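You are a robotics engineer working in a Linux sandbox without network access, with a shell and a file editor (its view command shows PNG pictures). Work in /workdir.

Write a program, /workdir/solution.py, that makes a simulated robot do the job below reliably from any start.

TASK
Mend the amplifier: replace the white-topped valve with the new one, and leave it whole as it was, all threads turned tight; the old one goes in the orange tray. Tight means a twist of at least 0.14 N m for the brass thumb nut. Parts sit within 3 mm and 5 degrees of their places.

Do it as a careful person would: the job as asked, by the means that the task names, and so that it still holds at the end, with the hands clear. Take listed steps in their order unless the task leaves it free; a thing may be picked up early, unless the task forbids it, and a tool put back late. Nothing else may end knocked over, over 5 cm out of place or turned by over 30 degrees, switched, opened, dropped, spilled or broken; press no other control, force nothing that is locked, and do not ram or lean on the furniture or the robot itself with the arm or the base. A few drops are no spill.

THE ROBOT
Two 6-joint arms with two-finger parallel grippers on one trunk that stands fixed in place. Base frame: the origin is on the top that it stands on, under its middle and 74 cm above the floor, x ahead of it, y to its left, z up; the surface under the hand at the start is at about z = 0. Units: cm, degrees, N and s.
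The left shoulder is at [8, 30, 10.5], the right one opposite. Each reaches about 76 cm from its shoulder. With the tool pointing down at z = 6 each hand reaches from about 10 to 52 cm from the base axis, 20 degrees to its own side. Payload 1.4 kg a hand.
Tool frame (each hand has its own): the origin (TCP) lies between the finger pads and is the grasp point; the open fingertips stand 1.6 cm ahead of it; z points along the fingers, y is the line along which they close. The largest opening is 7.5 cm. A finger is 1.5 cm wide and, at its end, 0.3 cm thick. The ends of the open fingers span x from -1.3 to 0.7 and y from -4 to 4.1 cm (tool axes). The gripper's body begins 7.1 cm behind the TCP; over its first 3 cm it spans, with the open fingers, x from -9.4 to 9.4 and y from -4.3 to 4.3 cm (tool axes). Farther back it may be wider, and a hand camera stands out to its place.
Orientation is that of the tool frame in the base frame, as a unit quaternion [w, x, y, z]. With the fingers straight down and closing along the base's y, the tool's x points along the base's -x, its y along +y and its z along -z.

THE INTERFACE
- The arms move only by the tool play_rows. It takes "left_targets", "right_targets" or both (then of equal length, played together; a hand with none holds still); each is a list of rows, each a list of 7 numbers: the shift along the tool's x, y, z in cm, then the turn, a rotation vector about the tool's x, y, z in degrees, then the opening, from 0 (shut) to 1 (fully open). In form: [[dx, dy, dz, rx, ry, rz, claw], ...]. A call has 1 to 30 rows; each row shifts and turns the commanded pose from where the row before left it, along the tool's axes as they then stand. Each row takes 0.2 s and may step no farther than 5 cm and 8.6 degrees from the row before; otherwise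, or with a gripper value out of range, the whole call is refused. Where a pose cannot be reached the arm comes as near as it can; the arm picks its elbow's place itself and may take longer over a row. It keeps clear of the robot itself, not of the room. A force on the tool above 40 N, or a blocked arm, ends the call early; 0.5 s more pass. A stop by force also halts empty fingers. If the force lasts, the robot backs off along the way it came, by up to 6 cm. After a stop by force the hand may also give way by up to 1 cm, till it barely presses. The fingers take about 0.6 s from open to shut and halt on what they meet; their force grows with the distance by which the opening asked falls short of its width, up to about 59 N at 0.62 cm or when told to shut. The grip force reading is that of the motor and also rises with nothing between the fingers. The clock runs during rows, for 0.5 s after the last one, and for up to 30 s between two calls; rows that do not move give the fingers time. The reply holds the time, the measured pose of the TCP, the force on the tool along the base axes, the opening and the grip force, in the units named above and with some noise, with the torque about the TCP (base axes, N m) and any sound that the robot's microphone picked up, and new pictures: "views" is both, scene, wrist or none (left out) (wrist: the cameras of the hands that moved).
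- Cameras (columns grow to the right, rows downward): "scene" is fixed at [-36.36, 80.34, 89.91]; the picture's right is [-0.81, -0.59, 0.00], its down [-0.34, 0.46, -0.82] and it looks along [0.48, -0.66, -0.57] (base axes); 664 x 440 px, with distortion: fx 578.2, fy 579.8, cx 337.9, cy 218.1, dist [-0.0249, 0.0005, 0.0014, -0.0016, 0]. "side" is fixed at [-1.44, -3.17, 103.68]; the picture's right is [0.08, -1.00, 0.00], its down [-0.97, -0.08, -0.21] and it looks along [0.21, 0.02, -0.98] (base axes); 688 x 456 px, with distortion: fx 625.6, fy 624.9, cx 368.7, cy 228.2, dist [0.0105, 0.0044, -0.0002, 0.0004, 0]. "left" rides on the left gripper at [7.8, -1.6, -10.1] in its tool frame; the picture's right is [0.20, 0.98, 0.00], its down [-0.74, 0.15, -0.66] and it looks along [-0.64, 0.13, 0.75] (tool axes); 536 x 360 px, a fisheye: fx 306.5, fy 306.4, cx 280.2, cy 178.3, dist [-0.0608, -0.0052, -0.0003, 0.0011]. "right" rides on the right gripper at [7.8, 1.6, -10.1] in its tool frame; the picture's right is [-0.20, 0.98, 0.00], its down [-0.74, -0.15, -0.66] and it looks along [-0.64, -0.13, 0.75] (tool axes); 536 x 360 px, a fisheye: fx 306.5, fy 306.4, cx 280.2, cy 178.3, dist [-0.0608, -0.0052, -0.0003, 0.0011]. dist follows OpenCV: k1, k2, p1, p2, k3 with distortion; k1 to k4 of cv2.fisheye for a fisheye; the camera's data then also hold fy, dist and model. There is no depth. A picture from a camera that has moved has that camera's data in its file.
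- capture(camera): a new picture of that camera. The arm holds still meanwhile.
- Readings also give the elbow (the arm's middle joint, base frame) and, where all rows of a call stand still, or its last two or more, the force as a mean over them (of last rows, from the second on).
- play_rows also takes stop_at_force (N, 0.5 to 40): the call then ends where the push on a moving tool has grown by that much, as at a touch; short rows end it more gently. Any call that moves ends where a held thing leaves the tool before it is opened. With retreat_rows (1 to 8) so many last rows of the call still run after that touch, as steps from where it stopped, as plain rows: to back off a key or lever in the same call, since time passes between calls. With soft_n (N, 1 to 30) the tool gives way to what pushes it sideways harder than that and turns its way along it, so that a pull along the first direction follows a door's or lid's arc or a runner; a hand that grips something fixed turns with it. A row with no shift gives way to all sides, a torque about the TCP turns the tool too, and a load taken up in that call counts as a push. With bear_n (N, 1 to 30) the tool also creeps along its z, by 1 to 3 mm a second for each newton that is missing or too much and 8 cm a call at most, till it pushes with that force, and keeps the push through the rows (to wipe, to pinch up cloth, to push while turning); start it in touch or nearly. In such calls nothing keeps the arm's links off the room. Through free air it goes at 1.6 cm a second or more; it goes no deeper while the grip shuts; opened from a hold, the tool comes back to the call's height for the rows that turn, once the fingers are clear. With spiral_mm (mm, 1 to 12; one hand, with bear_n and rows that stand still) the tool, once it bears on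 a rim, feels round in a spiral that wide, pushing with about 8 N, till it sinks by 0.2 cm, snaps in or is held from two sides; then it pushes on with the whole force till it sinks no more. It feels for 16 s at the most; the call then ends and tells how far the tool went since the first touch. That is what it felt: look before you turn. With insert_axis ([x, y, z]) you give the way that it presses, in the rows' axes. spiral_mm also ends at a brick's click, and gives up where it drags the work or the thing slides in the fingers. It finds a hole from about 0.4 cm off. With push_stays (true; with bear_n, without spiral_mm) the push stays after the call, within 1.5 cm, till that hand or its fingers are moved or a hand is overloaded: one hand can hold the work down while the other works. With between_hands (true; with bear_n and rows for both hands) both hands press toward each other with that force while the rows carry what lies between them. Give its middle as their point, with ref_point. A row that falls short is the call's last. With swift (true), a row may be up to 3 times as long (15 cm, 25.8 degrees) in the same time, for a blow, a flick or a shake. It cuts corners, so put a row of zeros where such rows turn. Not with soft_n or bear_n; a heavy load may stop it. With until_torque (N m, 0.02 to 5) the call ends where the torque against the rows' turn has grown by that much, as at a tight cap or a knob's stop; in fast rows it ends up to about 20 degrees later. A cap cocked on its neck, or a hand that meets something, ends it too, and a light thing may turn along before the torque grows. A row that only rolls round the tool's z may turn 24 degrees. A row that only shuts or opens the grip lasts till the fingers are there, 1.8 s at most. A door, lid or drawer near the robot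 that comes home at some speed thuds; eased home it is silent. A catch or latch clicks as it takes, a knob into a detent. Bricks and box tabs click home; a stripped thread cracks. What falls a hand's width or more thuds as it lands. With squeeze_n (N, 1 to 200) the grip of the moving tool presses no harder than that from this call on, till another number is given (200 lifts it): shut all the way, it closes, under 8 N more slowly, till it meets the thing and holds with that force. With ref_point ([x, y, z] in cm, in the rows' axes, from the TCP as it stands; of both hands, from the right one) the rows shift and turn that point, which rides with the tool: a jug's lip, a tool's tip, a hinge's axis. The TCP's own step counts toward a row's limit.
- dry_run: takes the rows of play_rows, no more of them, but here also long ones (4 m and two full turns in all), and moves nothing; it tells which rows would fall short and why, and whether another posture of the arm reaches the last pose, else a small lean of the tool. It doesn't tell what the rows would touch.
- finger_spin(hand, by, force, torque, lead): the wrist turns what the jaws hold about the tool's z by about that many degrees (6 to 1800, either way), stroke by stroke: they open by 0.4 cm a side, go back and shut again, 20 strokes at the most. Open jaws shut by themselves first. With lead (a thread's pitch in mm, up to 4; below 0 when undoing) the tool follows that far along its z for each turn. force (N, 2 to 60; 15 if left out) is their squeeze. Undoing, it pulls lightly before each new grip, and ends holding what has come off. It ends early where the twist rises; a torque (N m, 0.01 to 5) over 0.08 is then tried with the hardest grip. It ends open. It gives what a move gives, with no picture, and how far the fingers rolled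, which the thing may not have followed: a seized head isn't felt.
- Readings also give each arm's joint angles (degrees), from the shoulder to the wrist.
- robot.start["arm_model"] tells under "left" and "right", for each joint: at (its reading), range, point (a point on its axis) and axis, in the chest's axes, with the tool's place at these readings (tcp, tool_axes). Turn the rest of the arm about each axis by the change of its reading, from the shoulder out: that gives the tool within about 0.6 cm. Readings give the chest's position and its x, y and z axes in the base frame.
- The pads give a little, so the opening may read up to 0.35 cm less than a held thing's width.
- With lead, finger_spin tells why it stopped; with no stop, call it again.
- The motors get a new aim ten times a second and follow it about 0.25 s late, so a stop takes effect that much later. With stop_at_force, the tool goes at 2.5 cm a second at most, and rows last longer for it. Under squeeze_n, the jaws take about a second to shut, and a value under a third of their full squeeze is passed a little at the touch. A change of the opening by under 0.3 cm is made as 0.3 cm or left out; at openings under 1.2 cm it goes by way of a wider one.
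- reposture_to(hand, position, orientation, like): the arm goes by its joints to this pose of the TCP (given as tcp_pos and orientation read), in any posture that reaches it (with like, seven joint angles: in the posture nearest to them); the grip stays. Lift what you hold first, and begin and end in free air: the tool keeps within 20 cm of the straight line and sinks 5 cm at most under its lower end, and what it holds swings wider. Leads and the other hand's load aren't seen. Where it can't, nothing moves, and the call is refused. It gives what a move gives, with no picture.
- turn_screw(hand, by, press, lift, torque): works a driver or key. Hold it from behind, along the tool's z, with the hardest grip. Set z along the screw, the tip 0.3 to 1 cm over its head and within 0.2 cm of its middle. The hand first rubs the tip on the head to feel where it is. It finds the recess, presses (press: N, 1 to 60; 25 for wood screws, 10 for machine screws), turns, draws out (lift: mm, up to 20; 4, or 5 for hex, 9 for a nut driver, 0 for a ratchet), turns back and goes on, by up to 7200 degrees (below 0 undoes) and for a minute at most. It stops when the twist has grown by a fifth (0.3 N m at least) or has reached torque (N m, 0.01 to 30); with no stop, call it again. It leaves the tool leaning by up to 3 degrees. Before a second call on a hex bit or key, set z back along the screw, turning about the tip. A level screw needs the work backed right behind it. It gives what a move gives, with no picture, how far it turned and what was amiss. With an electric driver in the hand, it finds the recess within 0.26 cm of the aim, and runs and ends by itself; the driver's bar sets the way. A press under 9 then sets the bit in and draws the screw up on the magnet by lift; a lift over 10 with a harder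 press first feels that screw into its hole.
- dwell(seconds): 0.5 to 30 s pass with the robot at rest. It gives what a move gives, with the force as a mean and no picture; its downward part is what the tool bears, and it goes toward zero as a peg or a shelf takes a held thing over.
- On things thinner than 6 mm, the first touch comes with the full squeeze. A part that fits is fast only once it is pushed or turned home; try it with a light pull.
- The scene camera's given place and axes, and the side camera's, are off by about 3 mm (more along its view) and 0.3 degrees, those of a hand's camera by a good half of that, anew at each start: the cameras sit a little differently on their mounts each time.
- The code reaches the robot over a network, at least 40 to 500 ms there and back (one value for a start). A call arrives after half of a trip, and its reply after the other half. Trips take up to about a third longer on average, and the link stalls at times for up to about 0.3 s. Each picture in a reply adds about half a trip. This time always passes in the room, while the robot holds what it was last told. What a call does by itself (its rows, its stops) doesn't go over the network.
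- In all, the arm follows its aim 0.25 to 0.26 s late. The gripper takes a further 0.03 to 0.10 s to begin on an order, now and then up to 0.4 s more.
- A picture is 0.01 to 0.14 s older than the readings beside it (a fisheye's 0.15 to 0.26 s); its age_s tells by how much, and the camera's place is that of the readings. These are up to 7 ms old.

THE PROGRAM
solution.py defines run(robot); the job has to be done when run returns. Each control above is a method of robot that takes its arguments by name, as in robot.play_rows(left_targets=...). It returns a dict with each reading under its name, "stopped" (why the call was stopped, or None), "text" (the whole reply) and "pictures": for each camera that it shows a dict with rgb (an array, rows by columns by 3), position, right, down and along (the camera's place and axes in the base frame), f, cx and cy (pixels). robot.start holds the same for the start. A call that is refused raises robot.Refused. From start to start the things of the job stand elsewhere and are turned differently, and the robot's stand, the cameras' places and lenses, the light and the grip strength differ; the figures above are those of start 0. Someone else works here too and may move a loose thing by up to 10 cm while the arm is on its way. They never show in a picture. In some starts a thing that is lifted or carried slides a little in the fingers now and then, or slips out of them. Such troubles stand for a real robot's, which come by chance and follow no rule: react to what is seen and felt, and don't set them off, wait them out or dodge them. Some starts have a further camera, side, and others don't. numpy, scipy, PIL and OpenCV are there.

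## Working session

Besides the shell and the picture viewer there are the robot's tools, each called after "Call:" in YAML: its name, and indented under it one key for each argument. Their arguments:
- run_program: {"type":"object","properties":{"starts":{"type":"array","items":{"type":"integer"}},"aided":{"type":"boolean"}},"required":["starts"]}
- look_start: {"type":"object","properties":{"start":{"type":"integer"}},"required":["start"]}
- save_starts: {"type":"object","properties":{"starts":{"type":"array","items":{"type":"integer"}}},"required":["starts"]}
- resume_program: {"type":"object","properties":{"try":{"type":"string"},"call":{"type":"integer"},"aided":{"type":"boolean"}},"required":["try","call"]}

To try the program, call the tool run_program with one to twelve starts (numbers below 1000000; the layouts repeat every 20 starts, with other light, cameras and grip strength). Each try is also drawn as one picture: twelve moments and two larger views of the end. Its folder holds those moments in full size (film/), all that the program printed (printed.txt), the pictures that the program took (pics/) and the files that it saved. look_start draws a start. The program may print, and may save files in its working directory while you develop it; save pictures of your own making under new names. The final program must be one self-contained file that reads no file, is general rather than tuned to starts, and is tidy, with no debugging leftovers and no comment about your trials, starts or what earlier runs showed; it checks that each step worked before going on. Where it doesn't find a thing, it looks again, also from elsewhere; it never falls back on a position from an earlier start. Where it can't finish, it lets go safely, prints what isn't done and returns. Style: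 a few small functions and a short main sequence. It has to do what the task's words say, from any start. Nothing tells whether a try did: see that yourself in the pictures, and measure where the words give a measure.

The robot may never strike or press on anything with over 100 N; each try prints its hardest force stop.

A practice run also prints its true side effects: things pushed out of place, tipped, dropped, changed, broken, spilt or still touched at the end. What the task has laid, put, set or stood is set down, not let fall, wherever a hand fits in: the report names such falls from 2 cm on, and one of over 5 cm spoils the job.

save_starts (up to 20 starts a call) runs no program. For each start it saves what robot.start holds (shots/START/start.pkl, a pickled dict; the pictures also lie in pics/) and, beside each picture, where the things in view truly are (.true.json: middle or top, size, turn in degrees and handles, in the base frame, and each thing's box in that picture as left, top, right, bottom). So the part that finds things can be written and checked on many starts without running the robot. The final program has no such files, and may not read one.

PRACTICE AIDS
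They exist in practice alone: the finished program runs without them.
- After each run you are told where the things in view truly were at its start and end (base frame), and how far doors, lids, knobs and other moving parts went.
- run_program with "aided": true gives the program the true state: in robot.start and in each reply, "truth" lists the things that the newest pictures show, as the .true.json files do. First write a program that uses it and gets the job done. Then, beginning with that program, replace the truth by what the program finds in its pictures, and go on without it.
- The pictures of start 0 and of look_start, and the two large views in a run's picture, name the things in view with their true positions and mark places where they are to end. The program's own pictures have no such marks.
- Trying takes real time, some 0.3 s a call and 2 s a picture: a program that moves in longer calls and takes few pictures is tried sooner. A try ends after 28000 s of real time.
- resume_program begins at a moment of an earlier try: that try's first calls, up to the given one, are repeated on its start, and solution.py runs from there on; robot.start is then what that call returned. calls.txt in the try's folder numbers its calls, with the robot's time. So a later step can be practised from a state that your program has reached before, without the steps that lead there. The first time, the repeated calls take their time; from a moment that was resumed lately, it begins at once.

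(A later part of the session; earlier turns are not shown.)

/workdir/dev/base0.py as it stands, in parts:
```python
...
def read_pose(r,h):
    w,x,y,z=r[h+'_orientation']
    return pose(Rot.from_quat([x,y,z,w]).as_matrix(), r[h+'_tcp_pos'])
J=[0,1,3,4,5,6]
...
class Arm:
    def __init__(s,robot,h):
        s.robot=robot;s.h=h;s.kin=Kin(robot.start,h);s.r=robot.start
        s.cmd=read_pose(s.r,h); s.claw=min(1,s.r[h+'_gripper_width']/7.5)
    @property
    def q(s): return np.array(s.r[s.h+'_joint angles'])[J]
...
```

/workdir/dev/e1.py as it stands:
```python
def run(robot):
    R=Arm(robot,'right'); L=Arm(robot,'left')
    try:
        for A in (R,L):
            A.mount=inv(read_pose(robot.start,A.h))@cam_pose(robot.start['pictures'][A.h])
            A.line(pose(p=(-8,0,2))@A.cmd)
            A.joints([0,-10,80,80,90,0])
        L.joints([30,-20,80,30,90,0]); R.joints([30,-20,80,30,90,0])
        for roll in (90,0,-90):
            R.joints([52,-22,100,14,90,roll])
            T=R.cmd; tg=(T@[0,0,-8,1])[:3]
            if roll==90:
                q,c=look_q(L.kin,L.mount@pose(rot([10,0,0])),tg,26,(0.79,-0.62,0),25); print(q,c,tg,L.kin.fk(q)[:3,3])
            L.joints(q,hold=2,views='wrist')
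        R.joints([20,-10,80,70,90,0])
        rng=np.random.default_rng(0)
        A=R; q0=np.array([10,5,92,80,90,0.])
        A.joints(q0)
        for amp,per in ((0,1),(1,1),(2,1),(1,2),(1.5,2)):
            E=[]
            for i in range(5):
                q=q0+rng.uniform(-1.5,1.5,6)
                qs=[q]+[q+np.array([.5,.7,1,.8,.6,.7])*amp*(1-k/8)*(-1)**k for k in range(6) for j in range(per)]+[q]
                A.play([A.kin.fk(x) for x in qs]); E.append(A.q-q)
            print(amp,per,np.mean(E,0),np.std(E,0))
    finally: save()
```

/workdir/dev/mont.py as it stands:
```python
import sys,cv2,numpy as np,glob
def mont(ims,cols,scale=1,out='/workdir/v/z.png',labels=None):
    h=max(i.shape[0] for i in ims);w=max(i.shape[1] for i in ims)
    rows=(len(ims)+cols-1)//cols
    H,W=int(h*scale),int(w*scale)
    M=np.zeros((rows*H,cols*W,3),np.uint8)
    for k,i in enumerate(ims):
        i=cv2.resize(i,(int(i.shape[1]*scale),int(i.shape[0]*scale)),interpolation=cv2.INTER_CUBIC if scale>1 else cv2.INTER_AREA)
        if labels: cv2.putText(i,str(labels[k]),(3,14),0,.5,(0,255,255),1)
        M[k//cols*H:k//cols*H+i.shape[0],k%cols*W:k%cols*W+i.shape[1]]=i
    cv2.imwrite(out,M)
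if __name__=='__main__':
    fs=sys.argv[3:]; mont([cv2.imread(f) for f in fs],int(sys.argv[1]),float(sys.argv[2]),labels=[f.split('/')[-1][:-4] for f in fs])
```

View /workdir/v/z.png

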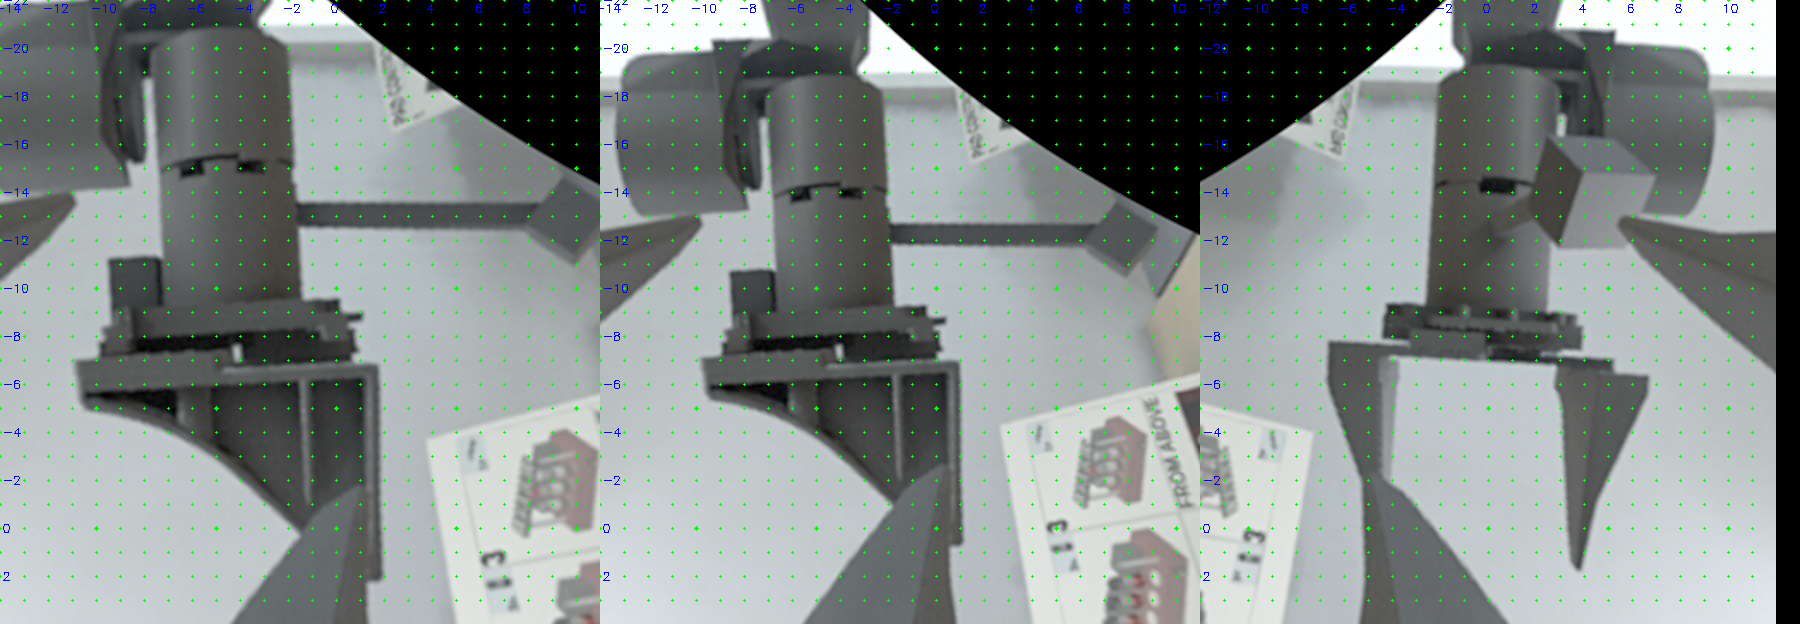

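```bash
cd /workdir
cat > /tmp/a.py <<'E'
import sys; sys.path.insert(0,'/workdir/dev')
from vis0 import *
import glob
g=lambda i:(255*(i/255.)**.7).astype(np.uint8)
f0=sorted(glob.glob('/workdir/runs/003_start0/pics/*_right.png')); f1=sorted(glob.glob('/workdir/runs/003_start0/pics/*_left.png'))
mont([g(cv2.imread(f))[50:290,150:390] for f in (f0[3],f0[6],f0[7],f1[6],f1[7],f0[4])],3,2.6)
E
python3 /tmp/a.py
```

```text
(no output)
```

View /workdir/v/z.png

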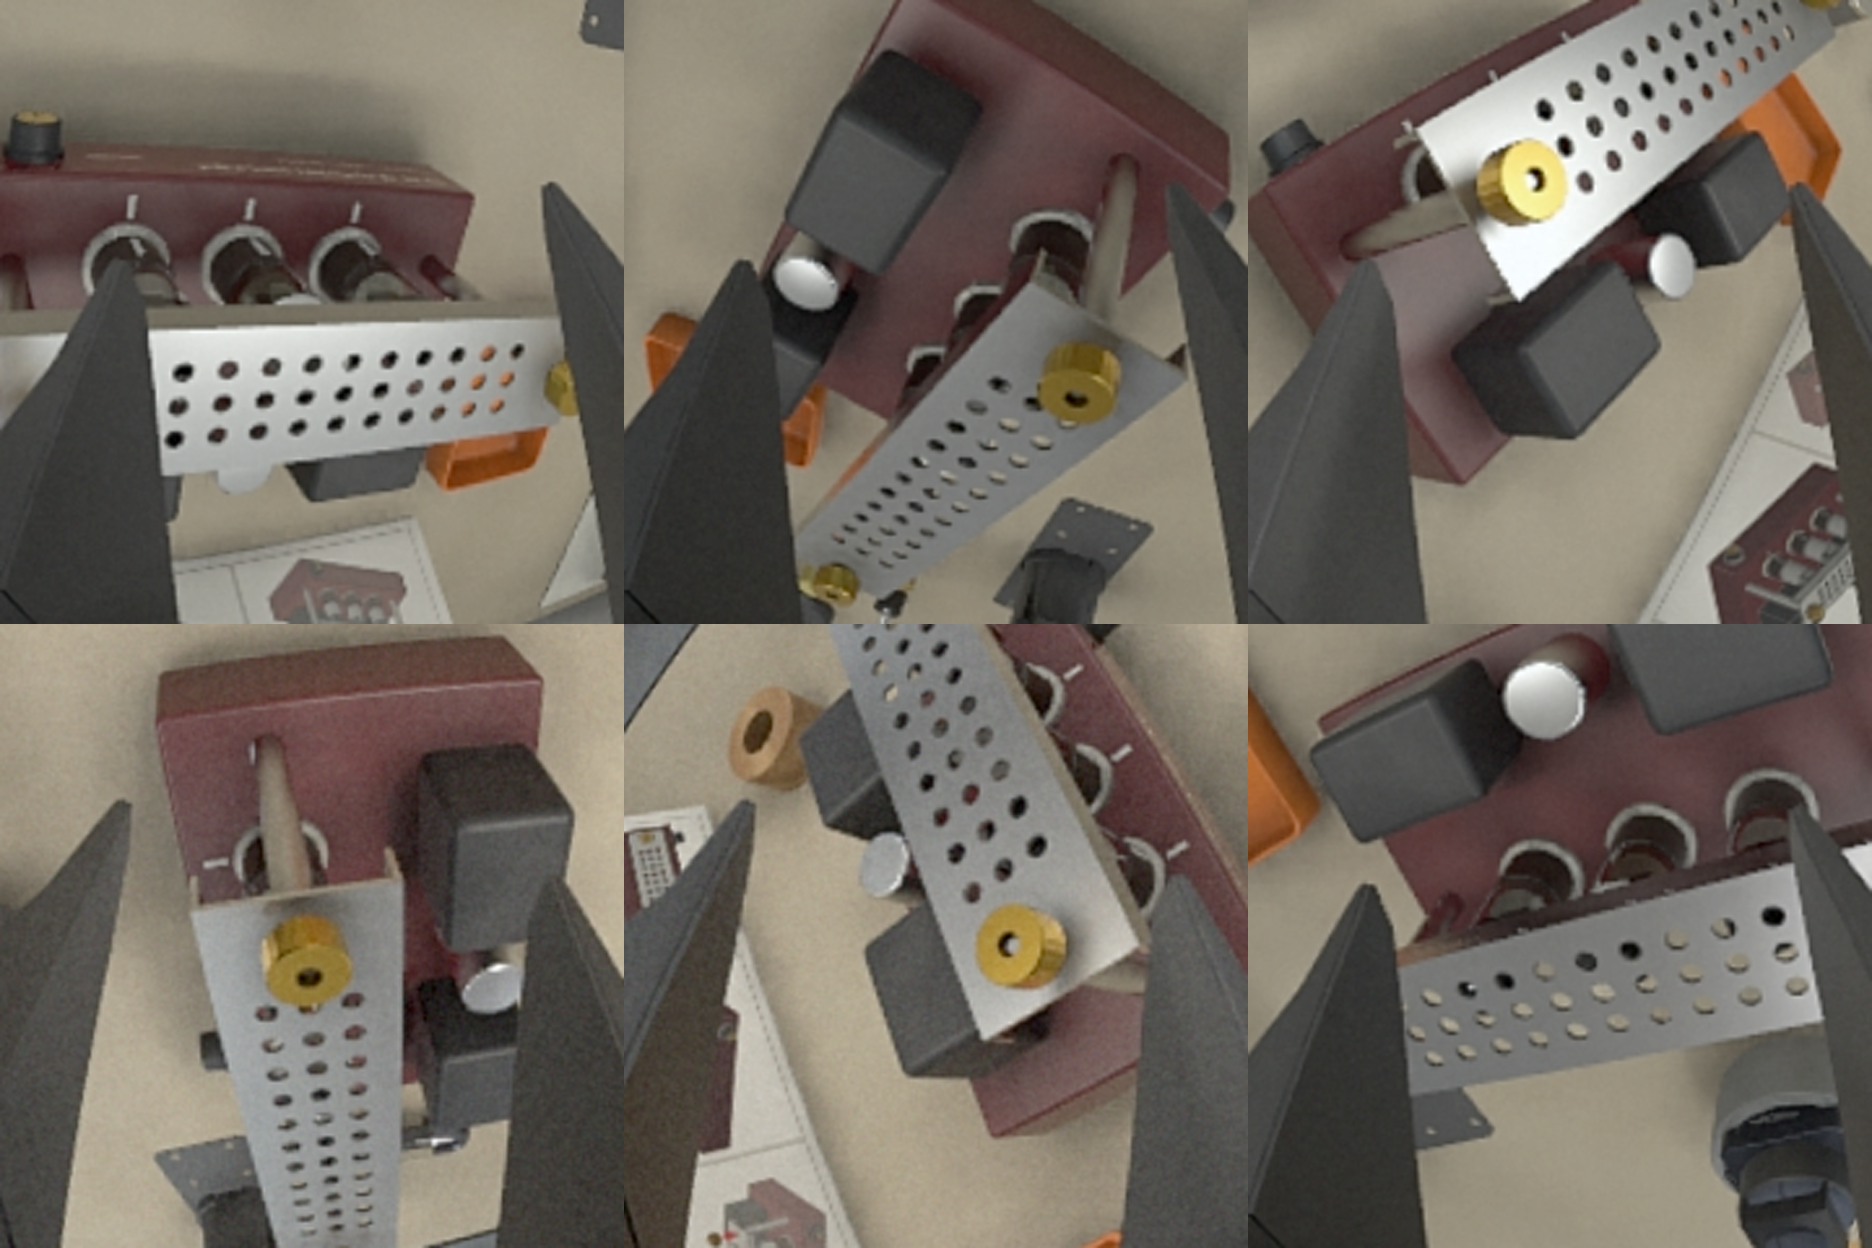

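```bash
mkdir -p /workdir/src; cd /workdir/src; cat > a_geom.py <<'E'
"""Replace the white-topped valve of the amplifier.

Every thing has a model of convex solids. Its outline is fitted to the pictures by a Kalman filter that also
learns how far the arms and the cameras are from their readings. Units: cm, degrees, N.
"""
import itertools
import re

import cv2
import numpy as np
from scipy import ndimage
from scipy.spatial import ConvexHull
from scipy.spatial.transform import Rotation

UP = np.array([0.0, 0.0, 1.0])


class Failed(Exception):
    """A step did not work."""


# ---------------------------------------------------------------- geometry

def pose(p=(0, 0, 0), r=(0, 0, 0)):
    """A 4 x 4 pose from a position and a rotation vector or matrix."""
    T = np.eye(4)
    T[:3, :3] = r if np.ndim(r) == 2 else cv2.Rodrigues(np.radians(np.asarray(r, float)))[0]
    T[:3, 3] = p
    return T


def inv(T):
    return np.linalg.inv(T)


def norm(v):
    return np.linalg.norm(v, axis=-1)


def unit(v):
    return np.asarray(v, float) / (norm(v)[..., None] + 1e-12)


def rotvec(T):
    return Rotation.from_matrix(T[..., :3, :3]).as_rotvec(degrees=True)


def apply(T, points):
    return np.asarray(points, float) @ T[:3, :3].T + T[:3, 3]


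def raised(T, height):
    return pose(UP * height) @ T


def heading(v):
    return np.degrees(np.arctan2(v[1], v[0]))


def lean(T):
    """The angle between the z axis of a pose and the vertical."""
    return np.degrees(np.arccos(np.clip(T[2, 2], -1, 1)))


def angle_about(axis, a, b):
    return np.degrees(np.arctan2(np.cross(a, b) @ axis, np.sum(a * b, -1) - (a @ axis) * (b @ axis)))


def between(A, B, step=0.5, turn=3.0):
    """Poses on the straight way from A (left out) to B."""
    shift, spin = B[:3, 3] - A[:3, 3], rotvec(inv(A) @ B)
    n = int(np.ceil(max(1, norm(shift) / step, norm(spin) / turn)))
    return np.array([pose(shift * k / n) @ A @ pose(r=spin * k / n) for k in range(1, n + 1)])


E
cat > b_shapes.py <<'E'
# ---------------------------------------------------------------- models of the things

COLOURS = {"table": (165, 150, 125), "maroon": (100, 55, 58), "black": (58, 58, 57), "metal": (165, 165, 165),
           "white": (175, 173, 165), "brass": (170, 130, 30), "wood": (160, 112, 68), "orange": (185, 78, 22),
           "brown": (48, 36, 32), "glass": (110, 102, 88), "getter": (45, 44, 46), "hole": (70, 60, 58),
           "bore": (75, 52, 26)}


class Solid:
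    """A convex piece of a thing. Only a `seen` one gives outlines, only a `hard` one is an obstacle."""

    def __init__(self, points, colour, seen=True, hard=True):
        points = np.asarray(points, float)
        hull = ConvexHull(points)
        self.planes, face = np.unique(hull.equations.round(5) + 0.0, axis=0, return_inverse=True)
        face = face.ravel()
        edges = [(*np.delete(hull.simplices[i], k), face[i], face[j])
                 for i, row in enumerate(hull.neighbors) for k, j in enumerate(row) if face[i] < face[j]]
        self.ends, self.faces = points[np.array(edges)[:, :2]], np.array(edges)[:, 2:]
        self.centre = points.mean(0)
        self.radius = norm(points - self.centre).max()
        self.colour, self.seen, self.hard = colour, seen, hard

    def outline(self, eye, spacing):
        """Points on the silhouette and the direction of the edge at each."""
        facing = (self.planes @ [*eye, 1] > 0)[self.faces]
        a, b = self.ends[facing[:, 0] != facing[:, 1]].transpose(1, 0, 2)
        reach = np.cumsum(norm(b - a))
        if not len(reach):
            return a, a
        n = int(max(6, reach[-1] / spacing))
        at = (np.arange(n) + 0.5) * reach[-1] / n
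        k = np.searchsorted(reach, at)
        along = unit(b - a)[k]
        return b[k] - along * (reach[k] - at)[:, None], along

    def depth(self, eye, rays):
        """How far along each ray the solid is met (inf where it is missed)."""
        out = np.full(len(rays), np.inf)
        towards = self.centre - eye
        near = towards @ towards - (rays @ towards) ** 2 < self.radius ** 2
        slope = rays[near] @ self.planes[:, :3].T + 1e-12
        t = -(self.planes @ [*eye, 1]) / slope
        enter, leave = np.where(slope < 0, t, 0).max(1), np.where(slope > 0, t, np.inf).min(1)
        out[near] = np.where((enter < leave) & (enter > 0), enter, np.inf)
        return out

    def distance(self, points):
        return (points @ self.planes[:, :3].T + self.planes[:, 3]).max(-1)


def box(xs, ys, zs, bevel=0.0):
    corners = np.array(list(itertools.product(xs, ys, zs)), float)
    inward = np.sign(corners.mean(0) - corners) * bevel
    return np.vstack([corners + inward * (1 - axis) for axis in np.eye(3)])


def lathe(profile, x=0.0, y=0.0, sides=20):
    """A round body from (radius, z) pairs."""
    a = np.arange(sides) * 2 * np.pi / sides
    grow = 1 + (np.pi / sides) ** 2 / 3
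    return np.vstack([np.c_[x + r * grow * np.cos(a), y + r * grow * np.sin(a), np.full(sides, z)] for r, z in profile])


def rod(radius, low, high, x=0.0, y=0.0, sides=20):
    return lathe([(radius, low), (radius, high)], x, y, sides)


E
cat > c_vision.py <<'E'
# ---------------------------------------------------------------- seeing

class Belief:
    """The joint Gaussian estimate of all errors, in blocks of six numbers."""

    def __init__(self):
        self.mean, self.cov = np.zeros(0), np.zeros((0, 0))

    def add(self, sigma):
        block = np.arange(6) + len(self.mean)
        self.mean, self.cov = np.pad(self.mean, (0, 6)), np.pad(self.cov, (0, 6))
        self.forget(block, sigma)
        return block

    def forget(self, block, sigma, keep=0.0):
        """Keep only a share of what is known of a block; the rest is drawn anew with this spread."""
        keep = np.broadcast_to(keep, 6)
        self.mean[block] *= keep
        self.cov[block] *= keep[:, None]
        self.cov[:, block] *= keep
        self.loosen(block, sigma * np.sqrt(1 - keep ** 2))

    def loosen(self, block, sigma):
        self.cov[block, block] += np.square(sigma) + 1e-8


class Thing:
    """A rigid thing, placed in the base frame or on a parent (another thing or a hand)."""

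    def __init__(self, name, solids, belief):
        self.name, self.solids, self.belief = name, solids, belief
        self.block, self.local, self.parent = belief.add(np.zeros(6)), None, None

    def put(self, local, sigma=np.zeros(6), parent=None):
        self.local, self.parent = local, parent
        self.belief.forget(self.block, sigma)

    def relative(self, x=None):
        error = (self.belief.mean if x is None else x)[self.block]
        return self.local @ pose(error[:3], error[3:])

    def pose(self, x=None):
        return self.parent.pose(x) @ self.relative(x) if self.parent else self.relative(x)

    def blocks(self):
        return [*self.block, *(self.parent.blocks() if self.parent else [])]


def tones(rgb):
    """Brightness, redness and yellowness on a log scale, where differences do not depend on light and cast."""
    r, g, b = np.moveaxis(np.log(np.asarray(rgb, np.float32) + 14), -1, 0)
    return np.stack([(r + g + b) * 0.1, r - g, g - b], -1)


def sample(image, uv):
    flat = uv.reshape(len(uv), -1, 2).astype(np.float32)
    values = cv2.remap(image, flat, None, cv2.INTER_LINEAR, borderMode=cv2.BORDER_REPLICATE)
    return values.reshape(uv.shape[:-1] + image.shape[2:])


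class View:
    """A picture, its lens and the camera (a Thing) that took it."""

    def __init__(self, picture, camera):
        self.rgb = cv2.GaussianBlur(np.asarray(picture["rgb"], np.float32), (0, 0), 0.6)
        self.tones = tones(self.rgb)
        self.size = np.array(self.rgb.shape[1::-1])
        self.focal = np.array([picture["f"], picture.get("fy", picture["f"])])
        self.middle = np.array([picture["cx"], picture["cy"]])
        self.dist = np.asarray(picture.get("dist", np.zeros(5)), float)
        self.fisheye = picture.get("model") == "fisheye"
        self.camera = camera

    def pixels(self, points):
        """Pixels of points given in the camera's frame."""
        k, flat = self.dist, points[..., :2]
        if self.fisheye:
            t = np.arctan2(norm(flat), points[..., 2])[..., None]
            xy = unit(flat) * t * np.polyval([*k[3::-1], 1], np.minimum(t * t, 3))
        else:
            xy = flat / np.maximum(points[..., 2:], 1e-3)
            r = np.minimum(np.sum(xy * xy, -1, keepdims=True), 2)
            xy = xy * (np.polyval([k[4], k[1], k[0], 1], r) + 2 * (xy @ k[[3, 2]])[..., None]) + r * k[[3, 2]]
        return xy * self.focal + self.middle

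    def rays(self, uv):
        K = np.array([[self.focal[0], 0, self.middle[0]], [0, self.focal[1], self.middle[1]], [0, 0, 1]])
        undistort = cv2.fisheye.undistortPoints if self.fisheye else cv2.undistortPoints
        xy = undistort(np.asarray(uv, float).reshape(-1, 1, 2), K, self.dist)[:, 0]
        return unit(np.c_[xy, np.ones(len(xy))])

    def shows(self, uv, border=4):
        inside = ((uv > border) & (uv < self.size - 1 - border)).all(-1)
        return inside & (norm((uv - self.middle) / self.focal) < 0.93)


def first_hits(view, things, uv):
    """For each pixel the nearest solid (None for the table) and its distance."""
    rays, eye = view.rays(uv), view.camera.pose()
    solids, depths = [None], [np.full(len(rays), 1e4)]
    for thing in things:
        C = inv(thing.pose()) @ eye
        local = rays @ C[:3, :3].T
        solids += thing.solids
        depths += [solid.depth(C[:3, 3], local) for solid in thing.solids]
    return np.array(solids, object)[np.argmin(depths, 0)], np.min(depths, 0)


class Outline:
    """The visible outline of some things in a view, with the change of colour expected across it."""

    def __init__(self, view, things, scene):
        self.view, self.things = view, things
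        rows = []
        for k, thing in enumerate(things):
            C = inv(view.camera.pose()) @ thing.pose()
            eye = inv(C)[:3, 3]
            for solid in (s for s in thing.solids if s.seen):
                points, along = solid.outline(eye, 4 * norm(solid.centre - eye) / view.focal[0])
                uv = view.pixels(apply(C, np.stack([points, points + along * 0.01, points * 0.99 + solid.centre * 0.01])))
                out = unit(uv[1] - uv[0])[:, ::-1] * [1, -1]
                out *= np.sign(np.sum(out * (uv[0] - uv[2]), 1))[:, None]
                rows.append((points, uv[0], out, np.full(len(out), k), np.full(len(out), solid), norm(points - eye)))
        points, uv, out, owner, solid, depth = map(np.concatenate, zip(*rows))
        keep = view.shows(uv)
        hit, far = first_hits(view, scene, np.clip(np.vstack([uv - out * 0.7, uv + out * 2]), 0, view.size))
        (inner, outer), far = hit.reshape(2, -1), far[len(uv):]
        inside = np.array([s.colour for s in solid])
        outside = np.array([s.colour if s else "table" for s in outer])
        keep &= (inner == solid) & (inside != outside) & (far > depth - 1)
        self.points, self.out, self.owner, self.colour = points[keep], out[keep], owner[keep], inside[keep]
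        self.jump = (tones([COLOURS[c] for c in inside]) - tones([COLOURS[c] for c in outside]))[keep]
        self.shiny = ((inside == "metal") | (outside == "metal"))[keep]

    def pixels(self, x=None):
        to_camera = inv(self.view.camera.pose(x))
        T = np.array([to_camera @ thing.pose(x) for thing in self.things])[self.owner]
        return self.view.pixels(np.einsum("nij,nj->ni", T[:, :3, :3], self.points) + T[:, :3, 3])

    def jacobian(self, x, free):
        uv = self.pixels(x)
        return uv, np.stack([self.pixels(x + 1e-3 * step) - uv for step in np.eye(len(x))[free]], -1) * 1e3

    def agreement(self, image, uv, gap):
        """How well (0 to 1) the colours to both sides of the pixels uv[..., point, :] fit the outline."""
        seen = sample(image, uv - self.out * gap) - sample(image, uv + self.out * gap)
        size = np.maximum(norm(self.jump), 0.1)
        along = np.sum(seen * self.jump, -1) / size
        fit = along * np.abs(along) / (norm(seen) + 1e-6) / size
        return np.clip(np.where(self.shiny, np.maximum(fit, np.minimum(norm(seen) * 3, 0.5)), fit) * 1.4, 0, 1)

    def edges(self, uv, reach):
        """The offset in pixels from each point to the fitting edge nearby, and the trust in it."""
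        offsets = np.arange(-reach - 0.5, reach + 0.6, 0.5)
        line = uv + offsets[:, None, None] * self.out
        slope = norm(sample(self.view.rgb, line + self.out * 0.7) - sample(self.view.rgb, line - self.out * 0.7))
        before, here, after = slope[:-2], slope[1:-1], slope[2:]
        trust = self.agreement(self.view.tones, line[1:-1], 1.6) * here / (here + 8) * (here >= before) * (here > after)
        best = (trust * np.sqrt(here) * np.exp(-(offsets[1:-1, None] / reach) ** 2)).argmax(0), np.arange(len(uv))
        peak = 0.25 * (after - before)[best] / np.maximum((2 * here - before - after)[best], 1e-3)
        return offsets[1:-1][best[0]] + np.clip(peak, -0.25, 0.25), trust[best]


def search(outline, belief, free, rounds=7, tries=500):
    """Move the estimate to where the outline fits best, by ever narrower random draws from the prior."""
    uv, J = outline.jacobian(belief.mean, free)
    root = np.linalg.cholesky(belief.cov[np.ix_(free, free)] + 1e-9 * np.eye(len(free)))
    _, gain, modes = np.linalg.svd(J.reshape(-1, len(free)) @ root / np.sqrt(len(uv)), full_matrices=False)
    basis = root @ modes[gain > 1].T
    if gain[0] < 1.5:
        return
    moves, gain = (J @ basis).reshape(-1, basis.shape[1]).T, gain[gain > 1]
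    rng, elite = np.random.default_rng(0), np.zeros((1, len(gain)))
    for spread in np.geomspace(1.3 * gain[0], 0.8, rounds):
        blur = np.clip(spread / 3, 1, 4)
        draws = elite[rng.integers(len(elite), size=tries)] + rng.normal(size=(tries, len(gain))) * np.minimum(spread / gain, 1.3)
        draws = np.vstack([elite, draws])
        image = cv2.GaussianBlur(outline.view.tones, (0, 0), blur * 0.7)
        score = outline.agreement(image, uv + (draws @ moves).reshape(len(draws), -1, 2), 1.5 * blur).mean(1)
        elite = draws[np.argsort(0.002 * np.sum(draws ** 2, 1) - score)[:12]]
    belief.mean[free] += basis @ elite[0]


def fit(view, things, scene, belief):
    """Update the belief from one view. Returns for each thing the share of its outline found, and its length."""
    outline = Outline(view, things, scene)
    free = np.unique(view.camera.blocks() + [i for thing in things for i in thing.blocks()])
    prior, P = belief.mean.copy(), belief.cov[:, free]
    if len(outline.owner) >= 8:
        search(outline, belief, free)
    for reach, tolerance, renew in ((4, 2.0, True), (2.5, 1.0, False), (2, 0.6, True)):
        outline = Outline(view, things, scene) if renew else outline
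        if len(outline.owner) < 8:
            belief.mean = prior
            return [(0.0, 0)] * len(things)
        uv, J = outline.jacobian(belief.mean, free)
        H = np.einsum("ni,nik->nk", outline.out, J)
        miss, trust = outline.edges(uv, reach)
        wanted = miss + H @ (belief.mean - prior)[free]
        for _ in range(5):
            weighted = H.T * trust / (1 + (miss / tolerance) ** 2) ** 2
            gain = P @ inv(np.eye(len(free)) + weighted @ H @ P[free])
            belief.mean = prior + gain @ weighted @ wanted
            miss = wanted - H @ (belief.mean - prior)[free]
    shrink = gain @ weighted @ H @ P.T
    belief.cov = belief.cov - (shrink + shrink.T) / 2
    found = (np.abs(miss) < 1) & (trust > 0.2)
    view.last = outline, miss, trust  # DEV
    return [(found[outline.owner == k].sum() / max(1, n), n) for k, n in enumerate(np.bincount(outline.owner, minlength=len(things)))]


E
cat > d_kin.py <<'E'
# ---------------------------------------------------------------- the arms

JOINTS = [0, 1, 3, 4, 5, 6]


class Chain:
    """Kinematics of an arm; all methods take many postures or poses at once."""

    def __init__(self, start, side):
        model = start["arm_model"][side]
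        chest = pose(start["chest position"], np.transpose(start["chest axes"]))
        self.at = np.array(model["at"])[JOINTS]
        self.low, self.high = np.array(model["range"])[JOINTS].T
        self.points = apply(chest, np.array(model["point"])[JOINTS])
        self.axes = unit(np.array(model["axis"])[JOINTS] @ chest[:3, :3].T)
        self.home = chest @ pose(model["tcp"], Rotation.from_matrix(np.transpose(model["tool_axes"])).as_matrix())
        self.twists = np.zeros((6, 4, 4))
        self.twists[:, :3, :3] = np.cross(np.eye(3), self.axes[:, None])
        self.twists[:, :3, 3] = np.cross(self.points, self.axes)
        self.wrist = self.points[5] + self.axes[5] * ((self.points[4] - self.points[5]) @ self.axes[5])

    def turn(self, joint, angle):
        a, twist = np.radians(angle)[..., None, None], self.twists[joint]
        return np.eye(4) + np.sin(a) * twist + (1 - np.cos(a)) * (twist @ twist)

    def links(self, q):
        """The displacement of each link from the posture of the model."""
        turns = self.turn(slice(None), q - self.at)
        return list(itertools.accumulate(np.moveaxis(turns, -3, 0), np.matmul))

    def tool(self, q):
        return self.links(q)[5] @ self.home

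    def solve(self, T):
        """Joint angles for tool poses, whatever the joints' ranges; nan where the arm is too short."""
        p, (swing, pitch, _, _, yaw, roll) = self.points, self.axes
        G = T @ inv(self.home)
        d0 = angle_about(swing, self.wrist - p[0], (G @ [*self.wrist, 1])[..., :3] - p[0])
        G = self.turn(0, -d0) @ G
        pointing, rest = G[..., :3, :3] @ roll, angle_about(yaw, pitch, roll)
        d4 = np.sign(rest) * np.degrees(np.arccos(np.clip(pointing @ pitch, -1, 1))) - rest
        total = angle_about(pitch, self.turn(4, d4)[..., :3, :3] @ roll, pointing)
        hand = self.turn(3, total) @ self.turn(4, d4)
        d5 = angle_about(roll, yaw, (inv(hand) @ G)[..., :3, :3] @ yaw)
        reach = (G @ inv(hand @ self.turn(5, d5)) @ [*p[3], 1])[..., :3] - p[1]
        upper, fore = p[2] - p[1], p[3] - p[2]
        cosine = (norm(reach) ** 2 - upper @ upper - fore @ fore) / (2 * norm(upper) * norm(fore))
        d2 = np.degrees(np.arccos(np.where(np.abs(cosine) < 1, cosine, np.nan))) - angle_about(pitch, upper, fore)
        d1 = angle_about(pitch, upper + self.turn(2, d2)[..., :3, :3] @ fore, reach)
        return self.at + np.stack([d0, d1, d2, total - d1 - d2, d4, d5], -1)

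    def room(self, q):
        """Degrees left to the nearest end of a joint."""
        return np.nan_to_num(np.minimum(q - self.low, self.high - q).min(-1), nan=-99)

    def levers(self, q):
        """The torque that a unit weight in the hand, and one at the wrist, puts on each joint."""
        links = np.stack(self.links(q), -3)
        axes = np.einsum("...jab,jb->...ja", links[..., :3, :3], self.axes)
        points = np.einsum("...jab,jb->...ja", links[..., :3, :3], self.points) + links[..., :3, 3]
        weight = (links[..., 5:, :, :] @ self.home @ [-4.4, 0, -10, 1])[..., :3]
        return np.sum(np.cross(weight - points, -UP) * axes, -1)


E
cat > ../dev/lib.py <<'E'
import glob,pickle,sys,time
sys.path.insert(0,'/workdir/dev')
for f in sorted(glob.glob('/workdir/src/[a-y]*.py')): exec(compile(open(f).read(),f,'exec'))
from mont import mont
np.set_printoptions(precision=2, suppress=True, linewidth=200)
def rpose(r,h):
    w,x,y,z=r[h+'_orientation']; return pose(r[h+'_tcp_pos'],Rotation.from_quat([x,y,z,w]).as_matrix())
def cpose(p): return pose(p['position'],Rotation.from_matrix(np.array([p['right'],p['down'],p['along']]).T).as_matrix())
def amp_truth(tr):
    g=[t for t in tr if t['name']=='valve amplifier'][0]; yaw=g['yaw']
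    n=[np.array(t['centre']) for t in tr if t['name']=='brass thumb nut' and abs(t['centre'][2]-15.5)<.15]
    if len(n)==2:
        d=n[0]-n[1]; y=np.degrees(np.arctan2(d[1],d[0])); yaw=yaw+np.clip((y-yaw+90)%180-90,-.5,.5)
    return pose([*g['centre'][:2],0],[0,0,yaw])@pose((0,-3.2,0))
def draw(rgb,uv,good,s=2,crop=None):
    im=(255*(np.clip(rgb[:,:,::-1],0,255)/255.)**.75).astype(np.uint8); o=np.zeros(2)
    if crop is not None:
        x0,y0,x1,y1=map(int,crop); im=im[y0:y1,x0:x1]; o=np.array([x0,y0])
    im=cv2.resize(im,None,fx=s,fy=s,interpolation=cv2.INTER_CUBIC)
    for p,g in zip(uv,good): cv2.circle(im,tuple(np.round(((p-o+.5)*s-.5)*8).astype(int).tolist()),7,(0,255,0) if g else (255,0,255),-1,cv2.LINE_AA,3)
    return im
def overlay(view,s=2,crop=None):
    o,miss,trust=view.last
    return draw(view.rgb,o.pixels(),(abs(miss)<1)&(trust>.2),s,crop)
E
cat > ../dev/geo.py <<'E'
from lib import *
G0=dict(cx=11.5,cy0=-3.8,cy1=10.2,cz0=0.4,cz1=5.0,tx=5.8,tw=2.8,ty=6.8,td=2.2,tz=10.5,kr=1.25,ky=6.9,kz=10.5,pr=.5,sr=1.85,sz=5.4,my0=-3.1,my1=-2.2,mw=.1,gx=11,gy=2.6,hx=1.4,hy=1.2,hr=.3,nr=1.03,nz=16.3,nh=.3,br=1.5)
def models(g):
    g=type('G',(),g)
    amp=[Solid(box((-g.cx,g.cx),(g.cy0,g.cy1),(g.cz0,g.cz1),.1),'maroon'),Solid(rod(g.kr,5,g.kz,0,g.ky),'metal',seen=False),Solid(rod(g.kr,g.kz,g.kz+.01,0,g.ky),'metal'),Solid(box((7.6,9.8),(-5.6,-3.8),(1.6,3.8)),'black',seen=False)]
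    for s in (-1,1):
        amp+=[Solid(box((s*g.tx-g.tw,s*g.tx+g.tw),(g.ty-g.td,g.ty+g.td),(g.cz1,g.tz),.2),'black'),Solid(rod(g.pr,5,14.6,s*9.7,0,12),'metal')]
    for x in (-5,0,5):
        amp+=[Solid(rod(g.sr,g.cz1,g.sz,x),'white'),Solid(box((x-g.mw,x+g.mw),(g.my0,g.my1),(g.cz1,g.cz1+.02)),'white'),Solid(rod(g.br,g.sz,7.8,x),'brown'),Solid(rod(1.4,7.8,13.3,x),'brown',seen=False)]
    guard=[Solid(box((-g.gx,g.gx),(-g.gy,g.gy),(14.6,14.8)),'metal')]+[Solid(box((-g.gx,g.gx),(s*g.gy,s*(g.gy-.2)),(13.4,14.7)),'metal') for s in (-1,1)]
    guard+=[Solid(rod(g.hr,14.8,14.81,i*g.hx,j*g.hy,10),'hole') for i in range(-5,6) for j in (-1,0,1)]
    for s in (-1,1): guard+=[Solid(rod(g.nr,14.8,g.nz,s*9.7),'brass'),Solid(rod(g.nh,g.nz,g.nz+.01,s*9.7,0,10),'hole')]
    return amp,guard
class FArm:
    def __init__(s,start,h,b):
        s.chain=Chain(start,h); s.block=b.add(np.full(6,2.)); s.play=b.add(np.full(6,.5)); s.b=b
    def pose(s,x=None):
        x=s.b.mean if x is None else x
        return s.chain.tool(s.q+x[s.block]+x[s.play])
    def blocks(s): return [*s.block,*s.play]
def finger(sg,w):
    P=np.array([(.5,0,1.75),(.5,.3,1.75),(-.7,0,1.9),(-.7,.3,1.9),(1,0,-6.5),(1,2.7,-6.5),(-4.9,0,-3.5),(-4.9,1.5,-3.5),(-5,0,-7),(-5,2.7,-7),(1,2.9,-5.5)])
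    return Solid((P+[0,w/2,0])*[1,sg,1],'black',seen=False)
def dataset(runs,g=G0,verbose=True):
    out=[]
    for run in runs:
        L=pickle.load(open(f'/workdir/runs/{run}/log.pkl','rb')); st=pickle.load(open(f"/workdir/shots/{run.split('start')[1]}/start.pkl",'rb'))
        b=Belief(); A,Gd=models(g); amp=Thing('amp',A,b); guard=Thing('guard',Gd,b); guard.put(np.eye(4),[.03,.03,0,0,0,.1],amp)
        arms={h:FArm(st,h,b) for h in ('left','right')}; cams={}
        hand=Thing('hand',[finger(-1,7.5),finger(1,7.5),Solid(box((-9.4,1),(-6,6),(-9.3,-6.6)),'black',seen=False)],b)
        for h in arms: cams[h]=Thing(h,[],b); cams[h].put(inv(rpose(st,h))@cpose(st['pictures'][h]),np.full(6,.18),arms[h])
        for n,k,r,h,c in L:
            if h not in r['pictures'] or r[h+'_gripper_width']<7.3 or abs(r[h+'_tcp_pos'][1])>28: continue
            a=arms[h]; a.q=a.chain.solve(rpose(r,h)); b.forget(a.play,np.full(6,.7)); amp.put(amp_truth(r['truth']),[.04,.04,0,0,0,.2]); hand.put(np.eye(4),parent=a)
            v=View(r['pictures'][h],cams[h]); t=time.time(); ql=fit(v,[amp,guard],[amp,guard,hand],b)
            if verbose: print(h[0],np.array(ql).ravel(),'%.1fs'%(time.time()-t),b.mean[a.block]+b.mean[a.play],a.q.round())
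            out.append(dict(run=run,h=h,pic=r['pictures'][h],C=inv(amp.pose())@cams[h].pose(),M=cams[h].local,A=amp.local,q=a.q,ql=ql,im=overlay(v,2,(100,0,460,300)),chain=a.chain))
    return out
if __name__=='__main__':
    D=dataset(['003_start0','003_start13']); pickle.dump([{k:v for k,v in d.items() if k!='chain'} for d in D],open('/tmp/D.pkl','wb'))
    mont([D[i]['im'] for i in (2,5,13,14,21,27)],3,.9)
E
cd ../dev; python3 geo.py
```

```text
r [  0.32 214.     0.94 295.  ] 0.2s [ 0.76 -0.25 -1.11 -1.25 -2.86  2.29] [ 87.   1.  94.  82. 130. -95.]
r [  0.41 203.     0.86 304.  ] 0.2s [ 1.22  0.73 -1.84 -1.02 -1.7   2.83] [107. -19. 112.  83. 150. -84.]
r [  0.28 279.     0.9  287.  ] 0.2s [ 1.72 -0.23 -0.46 -2.25 -1.31  2.68] [52. -8. 93. 87. 65. 31.]
r [  0.42 427.     0.72 274.  ] 0.3s [ 2.28 -0.69  0.11 -2.19  0.65  2.18] [  58.    0.   85.   86.   94. -105.]
r [  0.3  278.     0.89 340.  ] 0.3s [ 2.07 -1.79  0.68 -3.36  0.72  2.15] [ 29.  -8. 110.  74.  47. 109.]
r [  0.39 330.     0.78 392.  ] 0.3s [ 2.86 -1.48  0.42 -1.85  0.2   2.99] [ 62. -19. 103.  85.  98. -56.]
r [  0.52 252.     0.9  417.  ] 0.3s [ 1.38 -3.17  0.74 -2.51  0.4   2.12] [  6. -25. 124.  82.  32.  32.]
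r [  0.18 239.     0.9  442.  ] 0.3s [ 2.48 -0.71 -0.17 -1.23 -0.84  3.26] [  88.  -20.  120.   77.  131. -103.]
l [  0.14 191.     0.93 358.  ] 0.2s [-1.53 -0.03  0.89  0.09 -2.32  0.05] [37.  1. 97. 73. 45. 86.]
l [  0.35 194.     0.97 256.  ] 0.2s [-1.57  0.13  0.31  0.1  -3.9  -0.09] [106. -14. 108.  84. 150. -79.]
l [  0.71 306.     0.89 273.  ] 0.2s [-0.74  0.23  0.25  0.36 -1.99  0.44] [55. -5. 90. 86. 67. 31.]
l [  0.5  405.     0.88 346.  ] 0.3s [-0.5  -0.05  0.36  0.52 -1.67  0.64] [  60.    3.   82.   86.   94. -104.]
l [  0.49 268.     0.9  407.  ] 0.3s [-0.77 -0.11  0.15  0.51 -1.75 -0.  ] [ 32. -10. 111.  69.  48. 115.]
l [  0.5  266.     0.91 390.  ] 0.3s [-0.47 -0.22  0.56  0.38 -1.89  0.89] [ 62. -15. 100.  86.  97. -53.]
l [  0.4  267.     0.88 404.  ] 0.3s [-0.86  0.03  0.08  0.53 -2.07  0.21] [ 11. -27. 126.  75.  33.  42.]
l [  0.18 225.     0.89 339.  ] 0.3s [-0.56  0.03  1.12  0.05 -2.08  1.05] [ 89. -14. 116.  79. 131. -98.]
r [  0.22 172.     0.91 416.  ] 0.3s [-0.71 -0.95  0.6   0.58  0.45  2.33] [21.  2. 97. 72. 45. 89.]
r [  0.28 230.     0.88 333.  ] 0.3s [-0.58 -0.59  0.68 -0.   -0.71  2.3 ] [ 81. -13. 102.  83. 141. -77.]
r [  0.58 319.     0.9  386.  ] 0.3s [-0.33 -0.25  0.5   0.31 -0.04  2.68] [ 83.  -6. 105.  84. 140. -45.]
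r [  0.39 334.     0.79 332.  ] 0.3s [-0.07 -0.44  0.46  0.3   0.3   2.75] [  44.    6.   79.   85.   95. -116.]
r [  0.19 165.     0.79 451.  ] 0.3s [-0.53 -0.42  0.42  0.36  0.1   2.54] [15.  4. 98. 81. 47. 98.]
r [  0.41 266.     0.73 391.  ] 0.3s [-0.73 -0.31  0.1   0.71  0.12  2.61] [ 36.  -8.  95.  86.  91. -74.]
r [  0.42 246.     0.86 228.  ] 0.2s [-0.36 -0.37  0.38  0.7   0.13  2.53] [ 73. -16. 117.  78. 139. -52.]
r [  0.38 137.     0.98 307.  ] 0.2s [-0.51 -0.04  0.12  0.48  0.02  2.31] [  7.   1. 103.  84.  50.  67.]
l [  0.3  204.     0.96 277.  ] 0.2s [-0.74  0.54 -1.01 -0.27 -1.48 -2.46] [  74.   15.   78.   77.  129. -107.]
l [  0.45 150.     0.83 366.  ] 0.2s [-0.11  0.86  0.88 -0.21  0.29 -2.92] [31.  8. 79. 85. 42. 53.]
l [  0.39 259.     0.98 288.  ] 0.2s [ 0.02  0.55 -0.04  0.02  1.33 -2.03] [42. 10. 76. 86. 59. 29.]
l [  0.41 403.     0.95 258.  ] 0.3s [ 1.11  0.56 -0.62  0.38  2.18 -1.25] [  51.   18.   63.   86.   93. -115.]
l [  0.32 288.     0.91 359.  ] 0.3s [ 1.2   0.15 -0.28  0.1   2.34 -1.24] [ 29.  12.  89.  73.  48. 111.]
l [  0.46 313.     0.82 365.  ] 0.3s [ 0.79  0.14 -0.17  0.14  1.87 -1.13] [ 49.   5.  83.  86.  92. -61.]
l [  0.32 201.     0.92 235.  ] 0.2s [ 0.43  0.66 -0.33 -0.21  1.21 -1.5 ] [ 78.   2. 101.  79. 139. -47.]
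l [  0.14 190.     0.96 392.  ] 0.3s [ 0.93 -0.09  0.24 -0.69  1.75 -1.44] [24. 15. 87. 87. 50. 68.]
```

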